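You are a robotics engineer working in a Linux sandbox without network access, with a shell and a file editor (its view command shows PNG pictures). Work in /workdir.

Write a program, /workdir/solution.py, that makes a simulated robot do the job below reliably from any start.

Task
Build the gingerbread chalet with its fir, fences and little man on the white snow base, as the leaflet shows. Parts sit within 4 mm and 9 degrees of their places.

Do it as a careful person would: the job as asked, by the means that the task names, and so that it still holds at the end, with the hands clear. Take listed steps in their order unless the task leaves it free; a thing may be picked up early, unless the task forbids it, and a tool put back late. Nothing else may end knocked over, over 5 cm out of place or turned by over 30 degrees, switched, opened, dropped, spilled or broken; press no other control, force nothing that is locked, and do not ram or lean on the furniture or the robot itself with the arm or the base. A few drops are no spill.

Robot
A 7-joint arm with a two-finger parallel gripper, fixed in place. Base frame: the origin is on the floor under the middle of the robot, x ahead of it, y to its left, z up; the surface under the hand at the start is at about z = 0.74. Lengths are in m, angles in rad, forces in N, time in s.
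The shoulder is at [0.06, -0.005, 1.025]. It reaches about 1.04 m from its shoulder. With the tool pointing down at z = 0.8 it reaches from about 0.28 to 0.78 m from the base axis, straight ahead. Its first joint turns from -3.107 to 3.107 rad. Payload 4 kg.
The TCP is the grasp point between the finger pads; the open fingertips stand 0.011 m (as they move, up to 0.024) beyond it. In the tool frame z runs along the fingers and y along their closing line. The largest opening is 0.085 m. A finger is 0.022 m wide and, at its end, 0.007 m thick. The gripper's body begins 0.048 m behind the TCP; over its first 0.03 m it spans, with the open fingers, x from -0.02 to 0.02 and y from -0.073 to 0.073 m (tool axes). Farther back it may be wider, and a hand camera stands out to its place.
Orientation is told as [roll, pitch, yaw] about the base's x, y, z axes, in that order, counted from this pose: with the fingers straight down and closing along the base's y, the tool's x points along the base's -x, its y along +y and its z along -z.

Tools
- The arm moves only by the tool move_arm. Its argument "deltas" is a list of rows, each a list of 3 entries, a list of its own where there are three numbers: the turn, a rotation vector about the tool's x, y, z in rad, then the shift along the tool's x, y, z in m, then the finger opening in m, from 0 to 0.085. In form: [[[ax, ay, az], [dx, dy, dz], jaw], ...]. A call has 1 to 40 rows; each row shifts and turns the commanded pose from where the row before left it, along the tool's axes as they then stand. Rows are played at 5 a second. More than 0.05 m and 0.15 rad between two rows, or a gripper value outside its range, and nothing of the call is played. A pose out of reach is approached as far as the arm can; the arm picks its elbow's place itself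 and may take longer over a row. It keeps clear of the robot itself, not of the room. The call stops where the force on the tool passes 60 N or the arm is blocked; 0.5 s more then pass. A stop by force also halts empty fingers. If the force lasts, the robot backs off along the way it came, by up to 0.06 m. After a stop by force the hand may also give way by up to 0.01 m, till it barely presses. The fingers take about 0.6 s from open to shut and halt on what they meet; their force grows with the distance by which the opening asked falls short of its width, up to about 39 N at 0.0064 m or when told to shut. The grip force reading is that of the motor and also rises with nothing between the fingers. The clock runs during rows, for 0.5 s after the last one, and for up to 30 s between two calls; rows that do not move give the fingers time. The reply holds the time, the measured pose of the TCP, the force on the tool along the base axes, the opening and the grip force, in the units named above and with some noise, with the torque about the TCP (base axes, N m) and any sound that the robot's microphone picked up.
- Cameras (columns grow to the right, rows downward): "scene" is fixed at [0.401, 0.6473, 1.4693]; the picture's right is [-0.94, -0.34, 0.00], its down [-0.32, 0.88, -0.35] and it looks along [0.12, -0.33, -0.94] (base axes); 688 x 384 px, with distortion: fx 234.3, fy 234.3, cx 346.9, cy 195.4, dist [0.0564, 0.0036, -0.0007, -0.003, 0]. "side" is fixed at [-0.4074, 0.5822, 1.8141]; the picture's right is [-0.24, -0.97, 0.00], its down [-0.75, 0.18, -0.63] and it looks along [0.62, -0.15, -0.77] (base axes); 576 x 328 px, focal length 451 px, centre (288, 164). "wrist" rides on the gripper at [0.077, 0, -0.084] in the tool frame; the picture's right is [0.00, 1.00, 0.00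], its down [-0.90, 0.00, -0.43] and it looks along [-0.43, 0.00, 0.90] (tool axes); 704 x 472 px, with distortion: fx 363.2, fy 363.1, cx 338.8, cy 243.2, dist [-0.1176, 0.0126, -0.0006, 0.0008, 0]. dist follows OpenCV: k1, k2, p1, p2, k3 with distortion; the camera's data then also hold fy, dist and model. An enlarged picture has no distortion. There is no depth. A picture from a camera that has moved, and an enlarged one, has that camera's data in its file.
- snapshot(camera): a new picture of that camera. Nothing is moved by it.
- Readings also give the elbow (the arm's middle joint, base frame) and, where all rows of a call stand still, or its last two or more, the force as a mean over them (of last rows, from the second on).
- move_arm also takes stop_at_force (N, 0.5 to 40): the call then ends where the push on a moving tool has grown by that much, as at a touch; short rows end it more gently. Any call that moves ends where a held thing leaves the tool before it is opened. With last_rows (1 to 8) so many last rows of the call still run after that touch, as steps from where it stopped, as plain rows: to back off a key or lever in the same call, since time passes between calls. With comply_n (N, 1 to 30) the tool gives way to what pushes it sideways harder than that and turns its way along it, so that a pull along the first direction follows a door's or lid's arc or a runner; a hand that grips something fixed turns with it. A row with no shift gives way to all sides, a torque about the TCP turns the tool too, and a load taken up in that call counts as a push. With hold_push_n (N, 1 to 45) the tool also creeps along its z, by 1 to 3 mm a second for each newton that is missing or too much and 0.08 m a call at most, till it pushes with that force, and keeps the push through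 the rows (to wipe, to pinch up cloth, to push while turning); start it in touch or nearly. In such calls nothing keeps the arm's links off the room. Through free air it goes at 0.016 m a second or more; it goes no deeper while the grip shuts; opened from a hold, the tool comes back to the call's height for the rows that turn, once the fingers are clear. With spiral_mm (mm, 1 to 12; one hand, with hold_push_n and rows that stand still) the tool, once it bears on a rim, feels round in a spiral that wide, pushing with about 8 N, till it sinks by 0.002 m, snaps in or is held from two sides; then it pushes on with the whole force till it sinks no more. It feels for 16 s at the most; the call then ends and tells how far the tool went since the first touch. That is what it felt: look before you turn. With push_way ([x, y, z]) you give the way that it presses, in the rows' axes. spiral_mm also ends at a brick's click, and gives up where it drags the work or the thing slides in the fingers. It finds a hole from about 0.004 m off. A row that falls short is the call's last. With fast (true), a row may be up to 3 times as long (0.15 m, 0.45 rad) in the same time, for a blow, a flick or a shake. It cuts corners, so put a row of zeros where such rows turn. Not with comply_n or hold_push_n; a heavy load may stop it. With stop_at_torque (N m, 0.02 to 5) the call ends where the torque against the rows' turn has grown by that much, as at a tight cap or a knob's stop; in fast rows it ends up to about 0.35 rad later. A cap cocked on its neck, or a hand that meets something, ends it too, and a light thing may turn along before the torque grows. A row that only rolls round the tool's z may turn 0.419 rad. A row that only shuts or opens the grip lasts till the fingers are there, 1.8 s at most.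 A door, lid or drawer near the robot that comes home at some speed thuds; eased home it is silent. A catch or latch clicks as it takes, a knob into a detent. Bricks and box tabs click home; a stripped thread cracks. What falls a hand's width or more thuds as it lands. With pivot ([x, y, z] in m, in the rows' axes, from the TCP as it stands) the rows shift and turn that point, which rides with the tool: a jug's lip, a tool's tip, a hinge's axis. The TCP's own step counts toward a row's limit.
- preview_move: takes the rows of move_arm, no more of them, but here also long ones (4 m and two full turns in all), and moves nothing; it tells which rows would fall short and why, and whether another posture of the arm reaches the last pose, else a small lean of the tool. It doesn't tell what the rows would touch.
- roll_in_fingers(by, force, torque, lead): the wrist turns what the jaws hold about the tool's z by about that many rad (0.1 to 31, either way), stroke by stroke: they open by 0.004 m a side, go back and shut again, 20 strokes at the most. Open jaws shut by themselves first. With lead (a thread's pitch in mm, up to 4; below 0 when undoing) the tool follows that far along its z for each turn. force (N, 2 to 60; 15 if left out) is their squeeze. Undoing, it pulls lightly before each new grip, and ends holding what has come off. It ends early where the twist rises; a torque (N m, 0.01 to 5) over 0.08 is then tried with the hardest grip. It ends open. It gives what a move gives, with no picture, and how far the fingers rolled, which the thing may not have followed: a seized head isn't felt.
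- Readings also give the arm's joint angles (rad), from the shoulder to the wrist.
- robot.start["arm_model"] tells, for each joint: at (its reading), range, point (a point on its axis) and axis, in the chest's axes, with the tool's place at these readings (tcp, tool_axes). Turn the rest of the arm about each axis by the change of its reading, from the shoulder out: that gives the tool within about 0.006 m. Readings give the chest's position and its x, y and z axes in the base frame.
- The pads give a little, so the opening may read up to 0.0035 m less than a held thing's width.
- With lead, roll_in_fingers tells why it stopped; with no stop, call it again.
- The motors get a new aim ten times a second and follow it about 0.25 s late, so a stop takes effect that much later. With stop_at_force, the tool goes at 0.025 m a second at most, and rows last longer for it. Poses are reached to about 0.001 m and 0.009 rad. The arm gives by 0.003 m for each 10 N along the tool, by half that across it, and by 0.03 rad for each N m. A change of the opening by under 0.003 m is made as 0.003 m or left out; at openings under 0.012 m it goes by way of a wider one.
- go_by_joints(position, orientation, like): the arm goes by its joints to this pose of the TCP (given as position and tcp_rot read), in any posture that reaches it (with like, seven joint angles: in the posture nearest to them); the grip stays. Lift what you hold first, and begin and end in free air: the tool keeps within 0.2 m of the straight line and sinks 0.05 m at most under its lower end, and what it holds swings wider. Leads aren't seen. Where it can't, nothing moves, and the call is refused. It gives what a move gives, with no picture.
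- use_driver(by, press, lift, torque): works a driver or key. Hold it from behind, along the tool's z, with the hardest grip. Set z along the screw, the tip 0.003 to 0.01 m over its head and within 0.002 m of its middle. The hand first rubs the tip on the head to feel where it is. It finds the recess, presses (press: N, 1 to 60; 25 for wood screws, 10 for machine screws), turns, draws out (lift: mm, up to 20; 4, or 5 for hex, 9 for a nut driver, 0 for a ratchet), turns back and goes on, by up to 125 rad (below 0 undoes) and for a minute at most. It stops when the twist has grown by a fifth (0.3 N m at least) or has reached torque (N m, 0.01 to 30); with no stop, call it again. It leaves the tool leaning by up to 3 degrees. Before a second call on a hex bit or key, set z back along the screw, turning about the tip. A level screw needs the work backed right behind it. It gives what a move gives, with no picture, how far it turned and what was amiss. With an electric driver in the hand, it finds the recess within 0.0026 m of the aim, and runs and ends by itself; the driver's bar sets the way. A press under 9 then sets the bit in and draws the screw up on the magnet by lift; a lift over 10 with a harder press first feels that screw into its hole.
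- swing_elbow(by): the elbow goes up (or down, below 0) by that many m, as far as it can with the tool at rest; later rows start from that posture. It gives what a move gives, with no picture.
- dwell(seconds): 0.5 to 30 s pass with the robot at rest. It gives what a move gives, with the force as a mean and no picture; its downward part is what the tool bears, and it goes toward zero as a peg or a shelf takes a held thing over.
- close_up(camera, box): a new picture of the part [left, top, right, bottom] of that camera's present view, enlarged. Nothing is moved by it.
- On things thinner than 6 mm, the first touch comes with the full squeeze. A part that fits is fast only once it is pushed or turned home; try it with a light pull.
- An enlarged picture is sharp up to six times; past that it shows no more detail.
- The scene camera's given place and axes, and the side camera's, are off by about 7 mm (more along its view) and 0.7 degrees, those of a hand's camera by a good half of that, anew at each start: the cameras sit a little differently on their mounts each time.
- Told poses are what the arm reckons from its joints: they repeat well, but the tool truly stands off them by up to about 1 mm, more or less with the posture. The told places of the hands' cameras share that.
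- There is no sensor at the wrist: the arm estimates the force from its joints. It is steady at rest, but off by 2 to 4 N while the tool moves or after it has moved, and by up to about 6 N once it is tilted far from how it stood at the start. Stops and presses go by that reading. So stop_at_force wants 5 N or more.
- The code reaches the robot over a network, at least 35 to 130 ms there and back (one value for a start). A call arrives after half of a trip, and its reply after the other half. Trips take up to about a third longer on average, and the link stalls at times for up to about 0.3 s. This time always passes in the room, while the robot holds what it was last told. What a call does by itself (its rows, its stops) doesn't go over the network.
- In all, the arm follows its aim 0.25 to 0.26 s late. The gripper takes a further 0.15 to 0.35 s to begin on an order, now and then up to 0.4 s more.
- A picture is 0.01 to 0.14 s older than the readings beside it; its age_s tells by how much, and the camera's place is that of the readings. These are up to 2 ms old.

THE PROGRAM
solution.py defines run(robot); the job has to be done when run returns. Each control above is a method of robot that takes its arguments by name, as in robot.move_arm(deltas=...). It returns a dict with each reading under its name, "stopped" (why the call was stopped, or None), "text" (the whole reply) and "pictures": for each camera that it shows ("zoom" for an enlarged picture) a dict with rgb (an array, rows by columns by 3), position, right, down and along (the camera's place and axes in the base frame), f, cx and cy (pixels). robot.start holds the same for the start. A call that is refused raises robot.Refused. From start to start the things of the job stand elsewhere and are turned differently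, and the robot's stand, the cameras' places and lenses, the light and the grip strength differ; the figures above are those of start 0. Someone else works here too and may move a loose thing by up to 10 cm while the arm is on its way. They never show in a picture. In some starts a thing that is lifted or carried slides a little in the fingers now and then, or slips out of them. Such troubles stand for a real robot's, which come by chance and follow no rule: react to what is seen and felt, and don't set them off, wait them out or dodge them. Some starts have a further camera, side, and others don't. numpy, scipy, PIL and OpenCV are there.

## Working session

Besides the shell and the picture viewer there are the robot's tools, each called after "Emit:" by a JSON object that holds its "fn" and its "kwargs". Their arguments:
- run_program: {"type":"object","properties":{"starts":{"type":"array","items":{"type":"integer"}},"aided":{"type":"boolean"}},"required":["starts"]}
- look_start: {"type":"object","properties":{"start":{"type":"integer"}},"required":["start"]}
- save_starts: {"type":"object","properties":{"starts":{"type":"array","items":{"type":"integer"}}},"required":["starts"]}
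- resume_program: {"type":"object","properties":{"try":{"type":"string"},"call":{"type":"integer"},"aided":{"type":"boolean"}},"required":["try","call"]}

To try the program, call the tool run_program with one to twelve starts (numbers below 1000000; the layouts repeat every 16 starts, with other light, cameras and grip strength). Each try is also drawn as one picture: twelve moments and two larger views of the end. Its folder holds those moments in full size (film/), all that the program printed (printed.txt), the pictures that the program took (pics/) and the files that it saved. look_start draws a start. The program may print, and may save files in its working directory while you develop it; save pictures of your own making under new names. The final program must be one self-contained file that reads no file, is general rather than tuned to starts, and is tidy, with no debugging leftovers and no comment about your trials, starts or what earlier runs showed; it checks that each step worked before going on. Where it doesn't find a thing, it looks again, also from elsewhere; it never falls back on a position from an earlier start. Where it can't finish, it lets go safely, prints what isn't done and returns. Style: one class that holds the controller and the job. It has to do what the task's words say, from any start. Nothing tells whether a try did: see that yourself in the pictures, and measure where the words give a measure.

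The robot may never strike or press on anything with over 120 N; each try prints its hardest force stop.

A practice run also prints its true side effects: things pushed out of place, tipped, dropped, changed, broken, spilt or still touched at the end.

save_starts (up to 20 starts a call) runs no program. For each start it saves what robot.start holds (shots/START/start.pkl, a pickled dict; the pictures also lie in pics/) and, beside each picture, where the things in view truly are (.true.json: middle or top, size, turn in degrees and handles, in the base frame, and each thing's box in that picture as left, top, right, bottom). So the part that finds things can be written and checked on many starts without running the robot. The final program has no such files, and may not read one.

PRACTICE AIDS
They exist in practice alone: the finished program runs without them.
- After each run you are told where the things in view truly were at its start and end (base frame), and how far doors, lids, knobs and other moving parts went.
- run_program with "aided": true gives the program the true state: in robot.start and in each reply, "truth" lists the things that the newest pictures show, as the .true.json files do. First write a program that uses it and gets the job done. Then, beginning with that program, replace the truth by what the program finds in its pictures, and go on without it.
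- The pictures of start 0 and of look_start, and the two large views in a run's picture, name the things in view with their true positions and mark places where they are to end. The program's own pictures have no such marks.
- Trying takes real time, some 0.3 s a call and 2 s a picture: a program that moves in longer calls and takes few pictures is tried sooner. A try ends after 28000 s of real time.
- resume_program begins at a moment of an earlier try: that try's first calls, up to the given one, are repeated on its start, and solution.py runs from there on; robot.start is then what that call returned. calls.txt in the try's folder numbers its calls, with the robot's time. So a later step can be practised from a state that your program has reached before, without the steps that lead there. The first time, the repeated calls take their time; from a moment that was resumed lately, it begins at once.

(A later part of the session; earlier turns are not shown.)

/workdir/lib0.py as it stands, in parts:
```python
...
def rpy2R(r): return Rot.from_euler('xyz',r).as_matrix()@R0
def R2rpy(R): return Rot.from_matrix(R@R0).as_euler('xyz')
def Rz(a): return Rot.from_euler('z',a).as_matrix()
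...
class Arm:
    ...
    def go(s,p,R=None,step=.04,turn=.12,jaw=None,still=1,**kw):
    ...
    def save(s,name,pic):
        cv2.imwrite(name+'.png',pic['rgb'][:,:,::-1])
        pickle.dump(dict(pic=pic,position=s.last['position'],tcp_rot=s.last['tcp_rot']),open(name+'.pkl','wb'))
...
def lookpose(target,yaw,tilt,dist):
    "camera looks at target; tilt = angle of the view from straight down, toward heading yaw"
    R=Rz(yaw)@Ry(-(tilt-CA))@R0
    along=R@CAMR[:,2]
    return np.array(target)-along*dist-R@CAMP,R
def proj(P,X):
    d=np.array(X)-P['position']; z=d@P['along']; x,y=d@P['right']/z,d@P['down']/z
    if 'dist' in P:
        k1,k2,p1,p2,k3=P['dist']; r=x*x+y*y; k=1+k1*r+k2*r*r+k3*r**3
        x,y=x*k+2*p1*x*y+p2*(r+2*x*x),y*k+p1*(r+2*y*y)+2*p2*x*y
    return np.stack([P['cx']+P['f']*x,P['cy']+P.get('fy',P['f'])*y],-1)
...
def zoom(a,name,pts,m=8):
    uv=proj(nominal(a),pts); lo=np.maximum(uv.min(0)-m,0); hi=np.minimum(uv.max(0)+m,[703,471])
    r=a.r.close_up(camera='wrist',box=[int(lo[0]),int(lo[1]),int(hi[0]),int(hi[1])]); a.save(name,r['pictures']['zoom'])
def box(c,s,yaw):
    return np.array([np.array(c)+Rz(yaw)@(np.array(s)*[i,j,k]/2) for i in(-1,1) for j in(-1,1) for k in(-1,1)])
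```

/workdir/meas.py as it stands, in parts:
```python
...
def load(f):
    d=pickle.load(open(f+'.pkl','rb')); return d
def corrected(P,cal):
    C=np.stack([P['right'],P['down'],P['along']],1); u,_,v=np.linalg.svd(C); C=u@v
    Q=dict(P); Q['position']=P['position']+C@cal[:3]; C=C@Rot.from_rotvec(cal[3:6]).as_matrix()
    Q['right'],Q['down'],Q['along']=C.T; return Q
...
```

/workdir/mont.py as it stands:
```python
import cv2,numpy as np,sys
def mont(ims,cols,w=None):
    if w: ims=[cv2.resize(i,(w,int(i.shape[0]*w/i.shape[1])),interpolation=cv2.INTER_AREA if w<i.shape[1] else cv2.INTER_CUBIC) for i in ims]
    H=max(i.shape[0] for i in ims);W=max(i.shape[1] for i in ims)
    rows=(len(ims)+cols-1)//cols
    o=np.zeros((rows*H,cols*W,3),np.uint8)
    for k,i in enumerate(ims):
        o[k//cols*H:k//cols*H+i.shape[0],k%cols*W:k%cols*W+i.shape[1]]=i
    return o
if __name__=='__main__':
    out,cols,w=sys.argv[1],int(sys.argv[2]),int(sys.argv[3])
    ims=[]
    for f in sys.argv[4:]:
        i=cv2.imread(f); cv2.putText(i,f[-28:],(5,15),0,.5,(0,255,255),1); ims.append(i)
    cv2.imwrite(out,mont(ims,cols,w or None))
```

View /workdir/v/a.png

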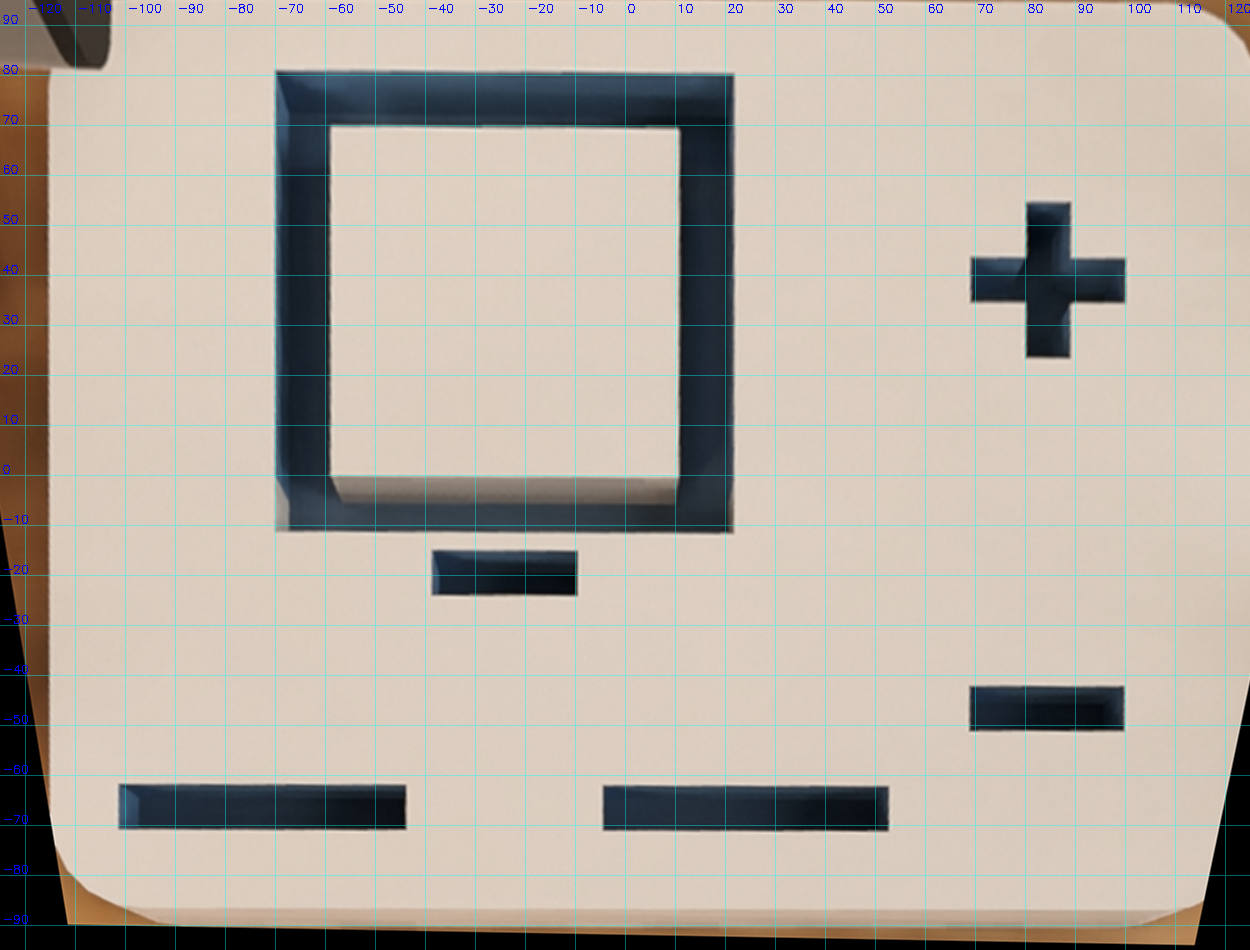

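```bash
cd /workdir; cat > calib0.py <<'E'
from meas import *
from scipy.optimize import least_squares
from scipy.ndimage import map_coordinates
D=[load(f'runs/006_start14/b{i}') for i in range(9)]
for d in D:
    R=rpy2R(d['tcp_rot']);P=d['pic']; print(np.round(R.T@(P['position']-d['position'])*1000,2),np.round(R.T@P['along'],4),np.round(R.T@P['right'],4))
# edges: (axis, value, lo, hi, sign: direction of white)
def rect(x0,x1,y0,y1,s=1): return [[0,x0,y0,y1,-s],[0,x1,y0,y1,s],[1,y0,x0,x1,-s],[1,y1,x0,x1,s]]
E=rect(-69.7,21.7,-11.4,80.5)+rect(-59,11,-.4,69.7,-1)+rect(-38.6,-9.5,-24,-15)+rect(-101.2,-43.8,-70.8,-61.8)+rect(-4.4,52.7,-71,-62)+rect(68.8,99.8,-51,-42.2)
E+=[[0,69,34.6,43.5,-1],[0,100,34.6,43.5,1],[1,23.5,80.2,89,-1],[1,54.5,80.2,89,1],[1,34.6,69,80,-1],[1,43.5,89,100,1],[0,80.2,44,54,-1],[0,89,24,34,1]]
E=np.array(E,float); E[:,1]-=np.where(E[:,0]==0,4.5,4); E[:,2:4]-=np.where(E[:,0]==0,4,4.5)[:,None]
x=np.concatenate([np.zeros(6),[0.496,-0.139,0.778,np.radians(-89)],E[:,1]/1000,np.zeros(9*3)])
def pts(x,idx,t):
    e=E[idx]; v=x[10+idx]; L=np.where(e[:,0:1]==0,np.c_[v,t,0*t],np.c_[t,v,0*t]); N=np.where(e[:,0:1]==0,[[1,0,0]],[[0,1,0]])*e[:,4:5]
    return L@Rz(x[9]).T+x[6:9],N@Rz(x[9]).T
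idx=np.concatenate([[i]*len(np.arange(e[2]+2,e[3]-1.9,2)) for i,e in enumerate(E)]); t=np.concatenate([np.arange(e[2]+2,e[3]-1.9,2) for e in E])/1000
def cam(x,k):
    Q=corrected(D[k]['pic'],x[:6]); Q['position']=Q['position']+x[10+len(E)+3*k:][:3]; return Q
for it,(rng,w) in enumerate([(25,1),(18,1),(8,1),(4,1),(3,1),(3,0)]):
    obs=[]
    for k,d in enumerate(D):
        Q=cam(x,k); X,N=pts(x,idx,t); u=proj(Q,X); tang=proj(Q,X+np.cross(N,[0,0,1])*.001)-u; n=np.c_[tang[:,1],-tang[:,0]]; n/=np.linalg.norm(n,axis=1)[:,None]; n*=np.sign(((proj(Q,X+N*.001)-u)*n).sum(1))[:,None]
        g=cv2.GaussianBlur(Q['rgb'][:,:,0].astype(np.float32),(0,0),.7); s=np.arange(-rng,rng+.01,.25)
        S=u[:,None]+s[None,:,None]*n[:,None]; pr=map_coordinates(g,[S[...,1],S[...,0]],order=3,mode='nearest'); gr=np.gradient(pr,axis=1)*4; j=gr.argmax(1)
        ok=(gr.max(1)>15)&(j>0)&(j<len(s)-1); j=np.clip(j,1,len(s)-2); r=np.arange(len(j)); a,b,c=gr[r,j-1],gr[r,j],gr[r,j+1]; off=s[j]+.25*.5*(a-c)/np.minimum(a-2*b+c,-1e-6)
        obs.append((ok,(u+off[:,None]*n)[ok],n[ok]))
    def res(x):
        X,N=pts(x,idx,t); o=[((proj(cam(x,k),X[ok])-u)*n).sum(1) for k,(ok,u,n) in enumerate(obs)]
        return np.concatenate(o+[(x[10:10+len(E)]-E[:,1]/1000)*(1e5 if it<3 else 30),x[10+len(E):]*(1e6 if w else 3e3)])
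    x=least_squares(res,x,loss='soft_l1',f_scale=.5,x_scale=1e-3).x; r=res(x); print(it,len(r),np.median(abs(r)),x[:3]*1000,np.degrees(x[3:6]),x[6:9],np.degrees(x[9]))
    if it>=4:
        v=x[10:10+len(E)]*1000
        for q in v.reshape(-1,4): print(np.round(q,2),'c',round((q[0]+q[1])/2,2),round((q[2]+q[3])/2,2),'w',round(q[1]-q[0],2),round(q[3]-q[2],2))
    if it==4: np.save('cal14.npy',x[:10])
print(np.round(x[10+len(E):].reshape(-1,3)*1000,2))
E
python3 calib0.py
```

```text
[ 77.    -0.79 -84.4 ] [-0.4324 -0.      0.9017] [1.3e-03 1.0e+00 7.0e-04]
[ 77.3   -0.31 -84.51] [-0.431  -0.0019  0.9023] [5.0000e-04 1.0001e+00 2.3000e-03]
[ 77.47   0.29 -84.94] [-0.4298 -0.0024  0.9029] [-3.0e-04  1.0e+00  2.5e-03]
[ 77.36   0.44 -84.34] [-0.4295 -0.0017  0.9031] [-0.0011  1.      0.0013]
[ 77.21   0.71 -84.5 ] [-4.283e-01 -1.000e-04  9.037e-01] [-5.e-04  1.e+00 -1.e-04]
[ 76.3    0.58 -84.6 ] [-0.4285  0.0017  0.9036] [ 8.0e-04  1.0e+00 -1.5e-03]
[ 76.32   0.55 -84.56] [-4.290e-01  6.000e-04  9.034e-01] [ 7.e-04  1.e+00 -3.e-04]
[ 7.601e+01  5.000e-02 -8.450e+01] [-0.4294  0.0023  0.9032] [ 0.0014  1.     -0.002 ]
[ 76.2   -0.44 -84.7 ] [-0.4309  0.0025  0.9025] [ 0.      1.     -0.0027]
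0 4395 0.3905692346608419 [ 4.19743032 -3.60217475 -2.79699485] [ 0.09541828  0.30367535 -1.83409536] [ 0.49519963 -0.13759886  0.77837478] -87.10607293622124
1 4781 0.35555787558306606 [ 4.6443479  -3.74546388 -2.30806952] [ 0.06920837  0.21696319 -1.61230627] [ 0.49529543 -0.13762571  0.77832024] -87.3554622782458
2 4785 0.3513750944299354 [ 4.6389226  -3.70024232 -2.27058932] [ 0.07907422  0.21829468 -1.61328271] [ 0.49530031 -0.13762018  0.77830789] -87.3590334009756
3 4792 0.23133589252189068 [ 6.49932393 -3.19635109 -4.90790539] [ 0.146668   -0.12106874 -0.41142673] [ 0.51570692 -0.29110852  0.77844294] -88.74421863372065
4 1242 0.16839466903802316 [ 4.61050515 -1.68245963 -3.43428374] [ 0.44870853  0.22804657 -1.48603102] [ 0.50779921 -0.13700703  0.77814367] -87.60436942330482
[-74.58  17.21 -15.4   76.5 ] c -28.68 30.55 w 91.8 91.9
[-63.68   6.39  -4.4   65.7 ] c -28.65 30.65 w 70.07 70.1
[-43.1 -14.  -28.  -19. ] c -28.55 -23.5 w 29.1 9.0
[-105.7  -48.3  -74.8  -65.8] c -77.0 -70.3 w 57.4 9.0
[ -8.9   48.2  -85.9  -78.52] c 19.65 -82.21 w 57.1 7.38
[ 64.3   95.3  -67.65 -46.2 ] c 79.8 -56.93 w 31.0 21.45
[64.5  95.5   7.51 37.88] c 80.0 22.7 w 31.0 30.37
[20.1  39.5  75.7  85.04] c 29.8 80.37 w 19.4 9.34
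5 1940 0.11443251002310484 [ 7.17570097 -2.91788487  0.72872069] [ 0.20633812 -0.26814028 -0.19816239] [ 0.49783383 -0.13855736  0.77794634] -88.98005492378337
[-74.63  16.    -5.3   76.5 ] c -29.31 35.6 w 90.62 81.8
[-63.87   5.32  -4.4   65.7 ] c -29.28 30.65 w 69.19 70.1
[-43.1  -14.   -17.78 -10.79] c -28.55 -14.29 w 29.1 6.99
[-105.7  -48.3  -74.8  -65.8] c -77.0 -70.3 w 57.4 9.0
[ -8.9   48.2  -76.51 -67.93] c 19.65 -72.22 w 57.1 8.58
[ 64.3   95.3  -56.66 -46.2 ] c 79.8 -51.43 w 31.0 10.46
[64.5  95.5  17.17 47.79] c 80.0 32.48 w 31.0 30.62
[28.17 39.5  75.7  82.89] c 33.84 79.29 w 11.33 7.19
[[-0.23 -0.05 -0.23]
 [-0.1  -0.04 -0.25]
 [-0.06 -0.02 -0.5 ]
 [ 0.37  0.08  0.05]
 [-0.12  0.27  0.29]
 [-0.   -0.15  0.16]
 [ 0.09  0.21  0.04]
 [ 0.02 -0.03  0.21]
 [ 0.19 -0.12 -0.05]]
```

```bash
cd /workdir; sed -i 's/(1e5 if it<3 else 30)/(1e5 if it<2 else 2e3)/; s/^    R=rpy2R.*$/    pass/' calib0.py; python3 calib0.py; cat >> calib0.py <<'E'
E
sed 's/^    pass/    R=rpy2R(d["tcp_rot"]);P=d["pic"];C=R@CAMR;P.update(position=d["position"]+R@CAMP,right=C[:,0],down=C[:,1],along=C[:,2])/; s/cal14/cal14b/' calib0.py > calib1.py; python3 calib1.py
```

```text
0 4395 0.3905692346608419 [ 4.19743032 -3.60217475 -2.79699485] [ 0.09541828  0.30367535 -1.83409536] [ 0.49519963 -0.13759886  0.77837478] -87.10607293622124
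1 4781 0.35555787558306606 [ 4.6443479  -3.74546388 -2.30806952] [ 0.06920837  0.21696319 -1.61230627] [ 0.49529543 -0.13762571  0.77832024] -87.3554622782458
2 4785 0.30781433987658624 [ 4.52396078 -3.6179659  -2.21953995] [ 0.09474144  0.23932546 -1.58298059] [ 0.49535349 -0.13769002  0.77825036] -87.502602917285
3 4792 0.3063626890633906 [ 4.53578984 -3.62736567 -2.24860228] [ 0.09298833  0.23680859 -1.5782865 ] [ 0.49535026 -0.13768887  0.77825097] -87.51244706656196
4 4793 0.30620959364886097 [ 4.53653086 -3.62811455 -2.25146912] [ 0.09283133  0.2366346  -1.57826419] [ 0.49535006 -0.13768884  0.77825134] -87.51285837399001
[-74.42  17.04 -15.46  76.03] c -28.69 30.29 w 91.46 91.49
[-63.56   6.24  -4.59  65.16] c -28.66 30.28 w 69.8 69.76
[-43.2  -14.23 -27.99 -19.26] c -28.71 -23.63 w 28.96 8.74
[-105.66  -48.48  -74.86  -66.11] c -77.07 -70.48 w 57.18 8.76
[ -8.9   48.26 -74.88 -66.11] c 19.68 -70.49 w 57.16 8.77
[ 64.66  95.63 -54.72 -45.98] c 80.15 -50.35 w 30.97 8.74
[64.65 95.67 19.85 50.74] c 80.16 35.3 w 31.02 30.89
[30.92 39.68 75.79 84.59] c 35.3 80.19 w 8.76 8.8
5 4793 0.1285371327904286 [ 7.07841385 -2.82111877 -1.70968428] [ 0.22947798 -0.23539769 -0.34145711] [ 0.49534044 -0.13768871  0.77807183] -88.8350976376644
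[-74.32  17.03 -15.49  75.92] c -28.64 30.22 w 91.35 91.41
[-63.47   6.27  -4.63  65.06] c -28.6 30.22 w 69.75 69.69
[-43.1  -14.19 -28.   -19.27] c -28.64 -23.63 w 28.9 8.73
[-105.48  -48.38  -74.79  -66.03] c -76.93 -70.41 w 57.1 8.76
[ -8.85  48.18 -74.78 -66.03] c 19.67 -70.4 w 57.03 8.75
[ 64.58  95.45 -54.67 -45.95] c 80.01 -50.31 w 30.87 8.72
[64.59 95.52 19.76 50.64] c 80.06 35.2 w 30.93 30.88
[30.82 39.58 75.71 84.46] c 35.2 80.09 w 8.77 8.76
[[-0.24 -0.08 -0.32]
 [-0.12  0.05 -0.44]
 [-0.03 -0.07 -0.28]
 [ 0.41  0.03  0.07]
 [-0.08  0.26  0.49]
 [-0.02 -0.14  0.34]
 [ 0.03  0.21 -0.09]
 [ 0.06 -0.    0.43]
 [ 0.16 -0.14  0.  ]]
0 4377 0.33137661809351554 [ 4.22927971 -2.67362963 -3.41099316] [ 0.11530251  0.30108697 -1.66003565] [ 0.49495128 -0.13671116  0.77878329] -87.30644696594322
1 4790 0.311653165132035 [ 4.674575   -2.75683522 -3.16479073] [ 0.09741983  0.21764207 -1.49532698] [ 0.49501103 -0.13672289  0.77876655] -87.49053391319006
2 4789 0.277780196874377 [ 4.60180918 -2.62935706 -3.21465927] [ 0.12444232  0.23183451 -1.47544405] [ 0.49503908 -0.13679355  0.77870963] -87.63395972868032
3 4793 0.27726685492867315 [ 4.63066447 -2.64953522 -3.190351  ] [ 0.12132318  0.22608935 -1.45672573] [ 0.49504221 -0.13679331  0.77869803] -87.66407947236495
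4 4793 0.27786808546500713 [ 4.63071775 -2.64940379 -3.19054205] [ 0.12135937  0.22607995 -1.4566431 ] [ 0.49504214 -0.13679299  0.77869785] -87.6641805080757
[-74.44  17.05 -15.44  76.11] c -28.7 30.33 w 91.5 91.55
[-63.62   6.28  -4.56  65.25] c -28.67 30.35 w 69.9 69.81
[-43.18 -14.24 -27.98 -19.24] c -28.71 -23.61 w 28.94 8.74
[-105.72  -48.51  -74.91  -66.16] c -77.12 -70.54 w 57.21 8.75
[ -8.87  48.3  -74.92 -66.14] c 19.72 -70.53 w 57.17 8.78
[ 64.75  95.66 -54.74 -45.99] c 80.2 -50.36 w 30.91 8.75
[64.69 95.64 19.87 50.78] c 80.16 35.33 w 30.95 30.92
[30.94 39.71 75.81 84.58] c 35.33 80.2 w 8.77 8.77
5 4793 0.13286916814562058 [ 7.0040007  -2.0425543  -2.33737754] [ 0.23880301 -0.22086508 -0.35608666] [ 0.49512759 -0.13676729  0.77835873] -88.84487448649301
[-74.28  17.04 -15.48  75.88] c -28.62 30.2 w 91.33 91.36
[-63.44   6.29  -4.63  65.03] c -28.58 30.2 w 69.73 69.65
[-43.08 -14.18 -27.99 -19.26] c -28.63 -23.63 w 28.91 8.73
[-105.51  -48.39  -74.82  -66.06] c -76.95 -70.44 w 57.11 8.76
[ -8.84  48.21 -74.79 -66.03] c 19.68 -70.41 w 57.04 8.76
[ 64.59  95.46 -54.63 -45.93] c 80.02 -50.28 w 30.87 8.71
[64.57 95.48 19.78 50.63] c 80.03 35.21 w 30.91 30.85
[30.82 39.6  75.67 84.44] c 35.21 80.06 w 8.77 8.77
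[[-0.18  0.02  0.01]
 [-0.05  0.07 -0.31]
 [ 0.21 -0.01  0.02]
 [ 0.23 -0.09  0.06]
 [-0.02 -0.04  0.02]
 [-0.19 -0.31 -0.03]
 [-0.13  0.41 -0.32]
 [ 0.01  0.03  0.12]
 [ 0.28  0.    0.19]]
```

```bash
cd /workdir; cat >> lib0.py <<'E'
class Kin:
    def __init__(s,st):
        m=st['arm_model']; s.q0=np.array(m['at']); c=np.array(st['chest position'])
        s.pt=np.array(m['point'])+c; s.ax=np.array(m['axis']); s.ax/=np.linalg.norm(s.ax,axis=1)[:,None]
        s.tcp=np.array(m['tcp'])+c; s.R=np.array(m['tool_axes']).T; s.lim=np.array(m['range'])
    def fk(s,q):
        R=np.eye(3); t=np.zeros(3); P=[];A=[]
        for i in range(7):
            p=R@s.pt[i]+t; a=R@s.ax[i]; P.append(p);A.append(a)
            Q=cv2.Rodrigues(a*(q[i]-s.q0[i]))[0]; R=Q@R; t=Q@(t-p)+p
        return R@s.tcp+t,R@s.R,np.array(P),np.array(A)
    def ik(s,p,R):
        w=p-R[:,2]*.31; az=np.arctan2(w[1],w[0]-.06); yaw=np.arctan2(-R[0,1],R[1,1])
        q=np.array([az,.5,0,1.4,0,1.2,(yaw-az)%(2*np.pi)-np.pi]); f=[0,1,3,4,5,6]
        for _ in range(60):
            c,Rc,P,A=s.fk(q); e=np.r_[p-c,.3*cv2.Rodrigues(R@Rc.T)[0].ravel()]
            if np.linalg.norm(e)<1e-5: 
                q[6]=(q[6]+np.pi)%(2*np.pi)-np.pi
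                return q if (q>s.lim[:,0]).all() and (q<s.lim[:,1]).all() else None
            J=np.r_[np.cross(A,c-P).T,.3*A.T][:,f]; d=J.T@np.linalg.solve(J@J.T+1e-5*np.eye(6),e); q[f]+=d*min(1,.4/abs(d).max())
        return None
def gj(a,p,R):
    if not hasattr(a,'k'): a.k=Kin(a.r.start)
    q=a.k.ik(np.array(p),R)
    if q is None: print('no ik',p); return None
    a.last=a.r.go_by_joints(position=[float(v) for v in p],orientation=[float(v) for v in R2rpy(R)],like=[float(v) for v in q]); a.p=np.array(p,float); a.R=R
    print('gj',np.round(q,2),np.round(np.array(a.last['joint angles'])-q,3),np.round((a.last['position']-a.p)*1000,1),a.last['clock'],a.last['stopped'])
    return a.last
E
cat lib0.py > solution.py; cat >> solution.py <<'E'
def run(robot):
    a=Arm(robot); d=np.radians
    b=np.array([0.496,-0.139,0.778]); by=d(-89)
    def view(name,c,s,yaw,tilt,dist):
        p,R=lookpose(c,d(yaw),d(tilt),dist)
        if np.linalg.norm(p-a.p)>.15 or Rot.from_matrix(R.T@a.R).magnitude()>1:
            gj(a,a.p+[0,0,.08],a.R)
            gj(a,p+[0,0,.08],R)
        if gj(a,p,R) is None: return
        zoom(a,name,box(c,s,by),10)
    def B(x,y,z): return np.array([0.486,-0.139,0.752])+Rz(by)@np.array([x,y,z])/1000
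    view('b0',b,[.22,.16,0],10,25,.4)
    view('b1',b,[.22,.16,0],10,45,.25)
    view('door_s',B(300,70,25),[.05,.03,.06],-60,45,.25)
    view('firfoot_a',B(185,95,47),[.07,.02,.1],-50,45,.25)
    view('fence',B(300,-40,20),[.07,.02,.045],1,55,.25)
    view('door',B(300,70,27),[.04,.02,.06],1,45,.25)
    view('man',B(185,-45,35),[.055,.02,.075],1,55,.25)
    view('firtop',B(185,40,38),[.07,.02,.08],1,50,.25)
    view('firfoot',B(185,95,47),[.07,.02,.1],1,35,.25)
    view('wall',B(-200,-70,29),[.08,.02,.06],1,55,.25)
    view('gable',B(-200,40,53),[.1,.02,.11],1,50,.25)
    view('roof',B(-320,20,39),[.125,.02,.08],1,55,.25)
    view('candy',B(-320,-50,14),[.125,.03,.02],1,25,.25)
    view('roof_s',B(-320,20,39),[.125,.02,.08],70,40,.25)
    for j in (.085,.05,.03,.01,0):
        a.go(a.p,jaw=j,still=6); print(a.last['joint angles'])
        a.save(f'fing{int(j*1000)}',robot.snapshot(camera='wrist')['pictures']['wrist'])
    a.save('fingz',robot.close_up(camera='wrist',box=[240,250,440,400])['pictures']['zoom'])
    for dz in (.0002,.0002,.0002,.0005,-.0003,-.0003):
        a.go(a.p+[dz,0,0])
E
```

```text
(no output)
```

Emit:
{"fn": "run_program", "kwargs": {"starts": [14]}}

```text
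start 14: the program ran to its end; ended at 117 s after 55 calls; force stops 0; side effects: none; picture: runs/007_start14/film.png
truly, at the start (base frame, m): snow base middle [0.496, -0.139, 0.765], turned -89.0 degrees; gingerbread gable middle [0.521, 0.062, 0.805], turned -89.0 degrees; gingerbread wall middle [0.411, 0.059, 0.781], turned -89.0 degrees; gingerbread roof middle [0.498, 0.182, 0.791], turned -89.0 degrees; white chocolate fence middle [0.453, -0.44, 0.772], turned -89.0 degrees; gingerbread gable middle [0.576, 0.063, 0.805], turned -89.0 degrees; gingerbread wall middle [0.466, 0.061, 0.781], turned -89.0 degrees; gingerbread roof middle [0.558, 0.183, 0.791], turned -89.0 degrees; white chocolate fence middle [0.508, -0.438, 0.772], turned -89.0 degrees; candy stick middle [0.428, 0.18, 0.766], turned -159.0 degrees; chocolate door middle [0.563, -0.437, 0.779], turned -89.0 degrees; fir half with a split top middle [0.53, -0.323, 0.79], turned -89.0 degrees; fir half with a split foot middle [0.585, -0.321, 0.799], turned -89.0 degrees; gingerbread man middle [0.446, -0.325, 0.787], turned -89.0 degrees; chalet board middle [0.486, -0.139, 0.752], turned -89.0 degrees; chalet leaflet middle [0.792, -0.014, 0.873], turned -93.0 degrees
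truly, at the end (base frame, m): snow base middle [0.496, -0.139, 0.765], turned -89.0 degrees; gingerbread gable middle [0.521, 0.062, 0.805], turned -89.0 degrees; gingerbread wall middle [0.411, 0.059, 0.781], turned -89.0 degrees; gingerbread roof middle [0.498, 0.182, 0.791], turned -89.0 degrees; white chocolate fence middle [0.453, -0.44, 0.772], turned -89.0 degrees; gingerbread gable middle [0.576, 0.063, 0.805], turned -89.0 degrees; gingerbread wall middle [0.466, 0.061, 0.781], turned -89.0 degrees; gingerbread roof middle [0.558, 0.183, 0.791], turned -89.0 degrees; white chocolate fence middle [0.508, -0.438, 0.772], turned -89.0 degrees; candy stick middle [0.428, 0.18, 0.766], turned -159.0 degrees; chocolate door middle [0.563, -0.437, 0.779], turned -89.0 degrees; fir half with a split top middle [0.53, -0.323, 0.79], turned -89.0 degrees; fir half with a split foot middle [0.585, -0.321, 0.799], turned -89.0 degrees; gingerbread man middle [0.446, -0.325, 0.787], turned -89.0 degrees; chalet board middle [0.486, -0.139, 0.752], turned -89.0 degrees; chalet leaflet middle [0.792, -0.014, 0.873], turned -93.0 degrees
8 -0.12  1.02 -2.41] [ 0.005 -0.001  0.007 -0.001 -0.005  0.001  0.006] [-0.1 -0.2  0.1] 55.6 None
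gj [-0.66  0.56  0.    1.22 -0.11  1.24 -2.43] [ 0.017 -0.003  0.031  0.002 -0.019  0.001  0.015] [-0.6  0.3  0.2] 57.0 None
gj [ 0.48 -0.33  0.    2.53  0.46  0.52  2.33] [ 0.037  0.001  0.024  0.     0.021  0.007 -0.029] [ 0.   0.3 -0.3] 71.4 None
no ik [0.31615236 0.05806576 0.88927652]
gj [0.22 0.12 0.   2.32 0.3  0.3  2.67] [ 0.063  0.001  0.066 -0.002 -0.024  0.002  0.019] [ 0.6  0.4 -0.4] 73.2 None
gj [0.74 0.22 0.   2.36 1.14 0.37 1.37] [ 0.002  0.     0.002 -0.006 -0.028  0.005  0.032] [ 0.2 -0.3  0.1] 77.8 None
gj [ 0.48  0.36  0.    1.91 -0.    0.88  2.68] [-0.043 -0.002 -0.056  0.003  0.028 -0.007 -0.026] [-0.1 -0.5 -0.1] 82.4 None
gj [ 0.48  0.25  0.    1.77 -0.    1.13  2.68] [ 0.007 -0.001  0.009 -0.001 -0.003  0.003  0.004] [-0.3  0.3  0.4] 83.9 None
gj [ 0.12  0.26  0.    1.74 -0.26  1.04 -1.91] [ 0.036 -0.003  0.044  0.001 -0.013  0.003  0.012] [ 0.3 -0.1  0.3] 97.8 None
gj [ 0.12  0.36  0.    1.89 -0.32  0.8  -1.82] [ 0.022 -0.001  0.028  0.002 -0.012  0.002  0.011] [-0.4 -0.1 -0.2] 99.3 None
go [0.4782 0.1202 0.9205] err [-0.1 -0.2  0.1] [-1.4 -1.6  1.8] F [-0.7, -1.7, 2.2] 0.0851 None 101.3 []
[0.138, 0.363, 0.028, 1.89, -0.33, 0.801, -1.812]
go [0.4782 0.1202 0.9205] err [-0.1 -0.2  0.1] [-1.4 -1.6  1.8] F [-0.8, -1.8, 2.4] 0.05 None 103.9 []
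[0.138, 0.363, 0.028, 1.89, -0.33, 0.801, -1.812]
go [0.4782 0.1202 0.9205] err [-0.1 -0.2  0.1] [-1.4 -1.6  1.8] F [-0.7, -1.8, 2.5] 0.03 None 106.3 []
[0.138, 0.363, 0.028, 1.89, -0.33, 0.801, -1.812]
go [0.4782 0.1202 0.9205] err [-0.1 -0.2  0.1] [-1.4 -1.6  1.8] F [-0.7, -1.8, 2.2] 0.0101 None 108.8 []
[0.138, 0.363, 0.028, 1.89, -0.33, 0.801, -1.812]
go [0.4782 0.1202 0.9205] err [-0.1 -0.2  0.1] [-1.4 -1.6  1.8] F [-0.8, -1.9, 2.1] 0.0 None 111.0 []
[0.138, 0.363, 0.028, 1.89, -0.33, 0.801, -1.812]
go [0.4784 0.1202 0.9205] err [-0.3 -0.2  0.1] [-1.4 -1.6  1.8] F [-0.8, -1.7, 2.3] 0.0 None 112.1 []
go [0.4786 0.1202 0.9205] err [-0.5 -0.2  0.1] [-1.4 -1.6  1.8] F [-0.7, -1.7, 2.3] 0.0 None 113.0 []
go [0.4788 0.1202 0.9205] err [ 0.3  0.2 -0. ] [-1.4 -1.6  1.8] F [-1.0, -2.0, 1.8] 0.0 None 114.1 []
go [0.4793 0.1202 0.9205] err [-0.2  0.2  0.1] [-1.7 -2.5  1.5] F [-1.1, -2.1, 1.9] 0.0 None 115.0 []
go [0.479  0.1202 0.9205] err [0.1 0.2 0.1] [-1.4 -1.6  1.8] F [-1.2, -2.1, 1.9] 0.0 None 116.0 []
go [0.4787 0.1202 0.9205] err [0.4 0.2 0.1] [-1.4 -1.6  1.8] F [-1.0, -2.1, 1.8] 0.0 None 117.0 []
```

```bash
cd /workdir; head -24 runs/007_start14/printed.txt | cut -c1-150; python3 mont.py v/a.png 3 0 runs/007_start14/{door_s,firfoot_a,fence,door,man,firtop,firfoot,gable,roof}.png;  python3 mont.py v/b.png 3 0 runs/007_start14/{candy,roof_s,fing85,fing30,fing10,fingz}.png runs/006_start14/bk_{roof,gable}.png runs/007_start14/b1.png
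```

```text
gj [-0.42  0.18  0.    1.63  0.    1.34 -2.54] [ 0.029 -0.001  0.038 -0.002 -0.012  0.003  0.009] [0.  0.2 0.4] 2.3 None
gj [-0.42  0.16  0.    1.4   0.    1.59 -2.54] [ 0.039 -0.001  0.054  0.001 -0.014  0.     0.012] [-0.4 -0.2 -0. ] 3.8 None
gj [-0.59  0.11  0.    2.03 -0.34  0.78 -2.17] [ 0.073 -0.     0.08   0.002 -0.013  0.005  0.014] [ 0.1  0.2 -0.5] 6.9 None
gj [-0.59  0.25  0.    2.18 -0.5   0.51 -1.97] [-0.016  0.004 -0.019 -0.006  0.013  0.004 -0.012] [ 0.4  0.  -0.2] 8.4 None
gj [-0.59  0.11  0.    2.03 -0.34  0.78 -2.17] [ 0.04  -0.     0.044 -0.003 -0.006  0.007  0.009] [ 0.2 -0.1  0.4] 10.0 None
gj [-0.6   0.52  0.    1.44  0.19  0.88  2.6 ] [-0.017 -0.001 -0.026  0.003  0.015 -0.004 -0.012] [ 0.1  0.3 -0.3] 24.4 None
gj [-0.6   0.61  0.    1.57  0.23  0.67  2.54] [-0.007  0.    -0.01  -0.     0.008  0.002 -0.008] [-0.5  0.2 -0.7] 25.7 None
gj [-0.43  0.48  0.    1.72  0.24  0.65  2.53] [-0.019  0.001 -0.035  0.     0.04   0.003 -0.037] [0.1 0.1 0.2] 27.1 None
gj [-0.43  0.39  0.    1.58  0.19  0.88  2.6 ] [-0.014  0.001 -0.024  0.001  0.02   0.001 -0.02 ] [0.1 0.2 0.4] 28.6 None
gj [-1.26  0.49  0.    1.63 -0.62  0.95 -1.51] [ 0.041 -0.001  0.059  0.007 -0.036  0.01   0.025] [ 0.3  0.  -0.5] 41.1 None
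gj [-1.26  0.61  0.    1.73 -0.73  0.78 -1.33] [-0.008  0.002 -0.01  -0.003  0.005 -0.    -0.004] [-0.1 -0.1 -0.3] 42.3 None
gj [-0.94  0.7   0.    1.38 -0.36  0.89 -1.98] [ 0.008  0.002  0.016 -0.005 -0.016  0.009  0.015] [ 0.2 -0.1  0.1] 45.0 None
gj [-0.94  0.62  0.    1.25 -0.31  1.09 -2.06] [ 0.013 -0.001  0.026  0.    -0.019  0.005  0.014] [-0.3 -0.3  0.3] 46.5 None
gj [-1.18  0.25  0.    1.96 -0.66  0.85 -1.51] [ 0.01  -0.002  0.01   0.002  0.001 -0.001 -0.002] [-0.6 -0.1 -0.1] 49.0 None
gj [-1.18  0.4   0.    2.08 -0.86  0.65 -1.24] [ 0.003  0.     0.002  0.002 -0.003 -0.003  0.004] [-0.1  0.  -0.6] 50.5 None
gj [-0.91  0.45  0.    1.87 -0.59  0.64 -1.76] [ 0.008  0.001  0.007 -0.002  0.001  0.001 -0.006] [0.6 0.2 0.3] 52.9 None
gj [-0.66  0.62  0.    1.38 -0.12  1.02 -2.41] [ 0.005 -0.001  0.007 -0.001 -0.005  0.001  0.006] [-0.1 -0.2  0.1] 55.6 None
gj [-0.66  0.56  0.    1.22 -0.11  1.24 -2.43] [ 0.017 -0.003  0.031  0.002 -0.019  0.001  0.015] [-0.6  0.3  0.2] 57.0 None
gj [ 0.48 -0.33  0.    2.53  0.46  0.52  2.33] [ 0.037  0.001  0.024  0.     0.021  0.007 -0.029] [ 0.   0.3 -0.3] 71.4 None
no ik [0.31615236 0.05806576 0.88927652]
gj [0.22 0.12 0.   2.32 0.3  0.3  2.67] [ 0.063  0.001  0.066 -0.002 -0.024  0.002  0.019] [ 0.6  0.4 -0.4] 73.2 None
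gj [0.74 0.22 0.   2.36 1.14 0.37 1.37] [ 0.002  0.     0.002 -0.006 -0.028  0.005  0.032] [ 0.2 -0.3  0.1] 77.8 None
gj [ 0.48  0.36  0.    1.91 -0.    0.88  2.68] [-0.043 -0.002 -0.056  0.003  0.028 -0.007 -0.026] [-0.1 -0.5 -0.1] 82.4 None
gj [ 0.48  0.25  0.    1.77 -0.    1.13  2.68] [ 0.007 -0.001  0.009 -0.001 -0.003  0.003  0.004] [-0.3  0.3  0.4] 83.9 None
```

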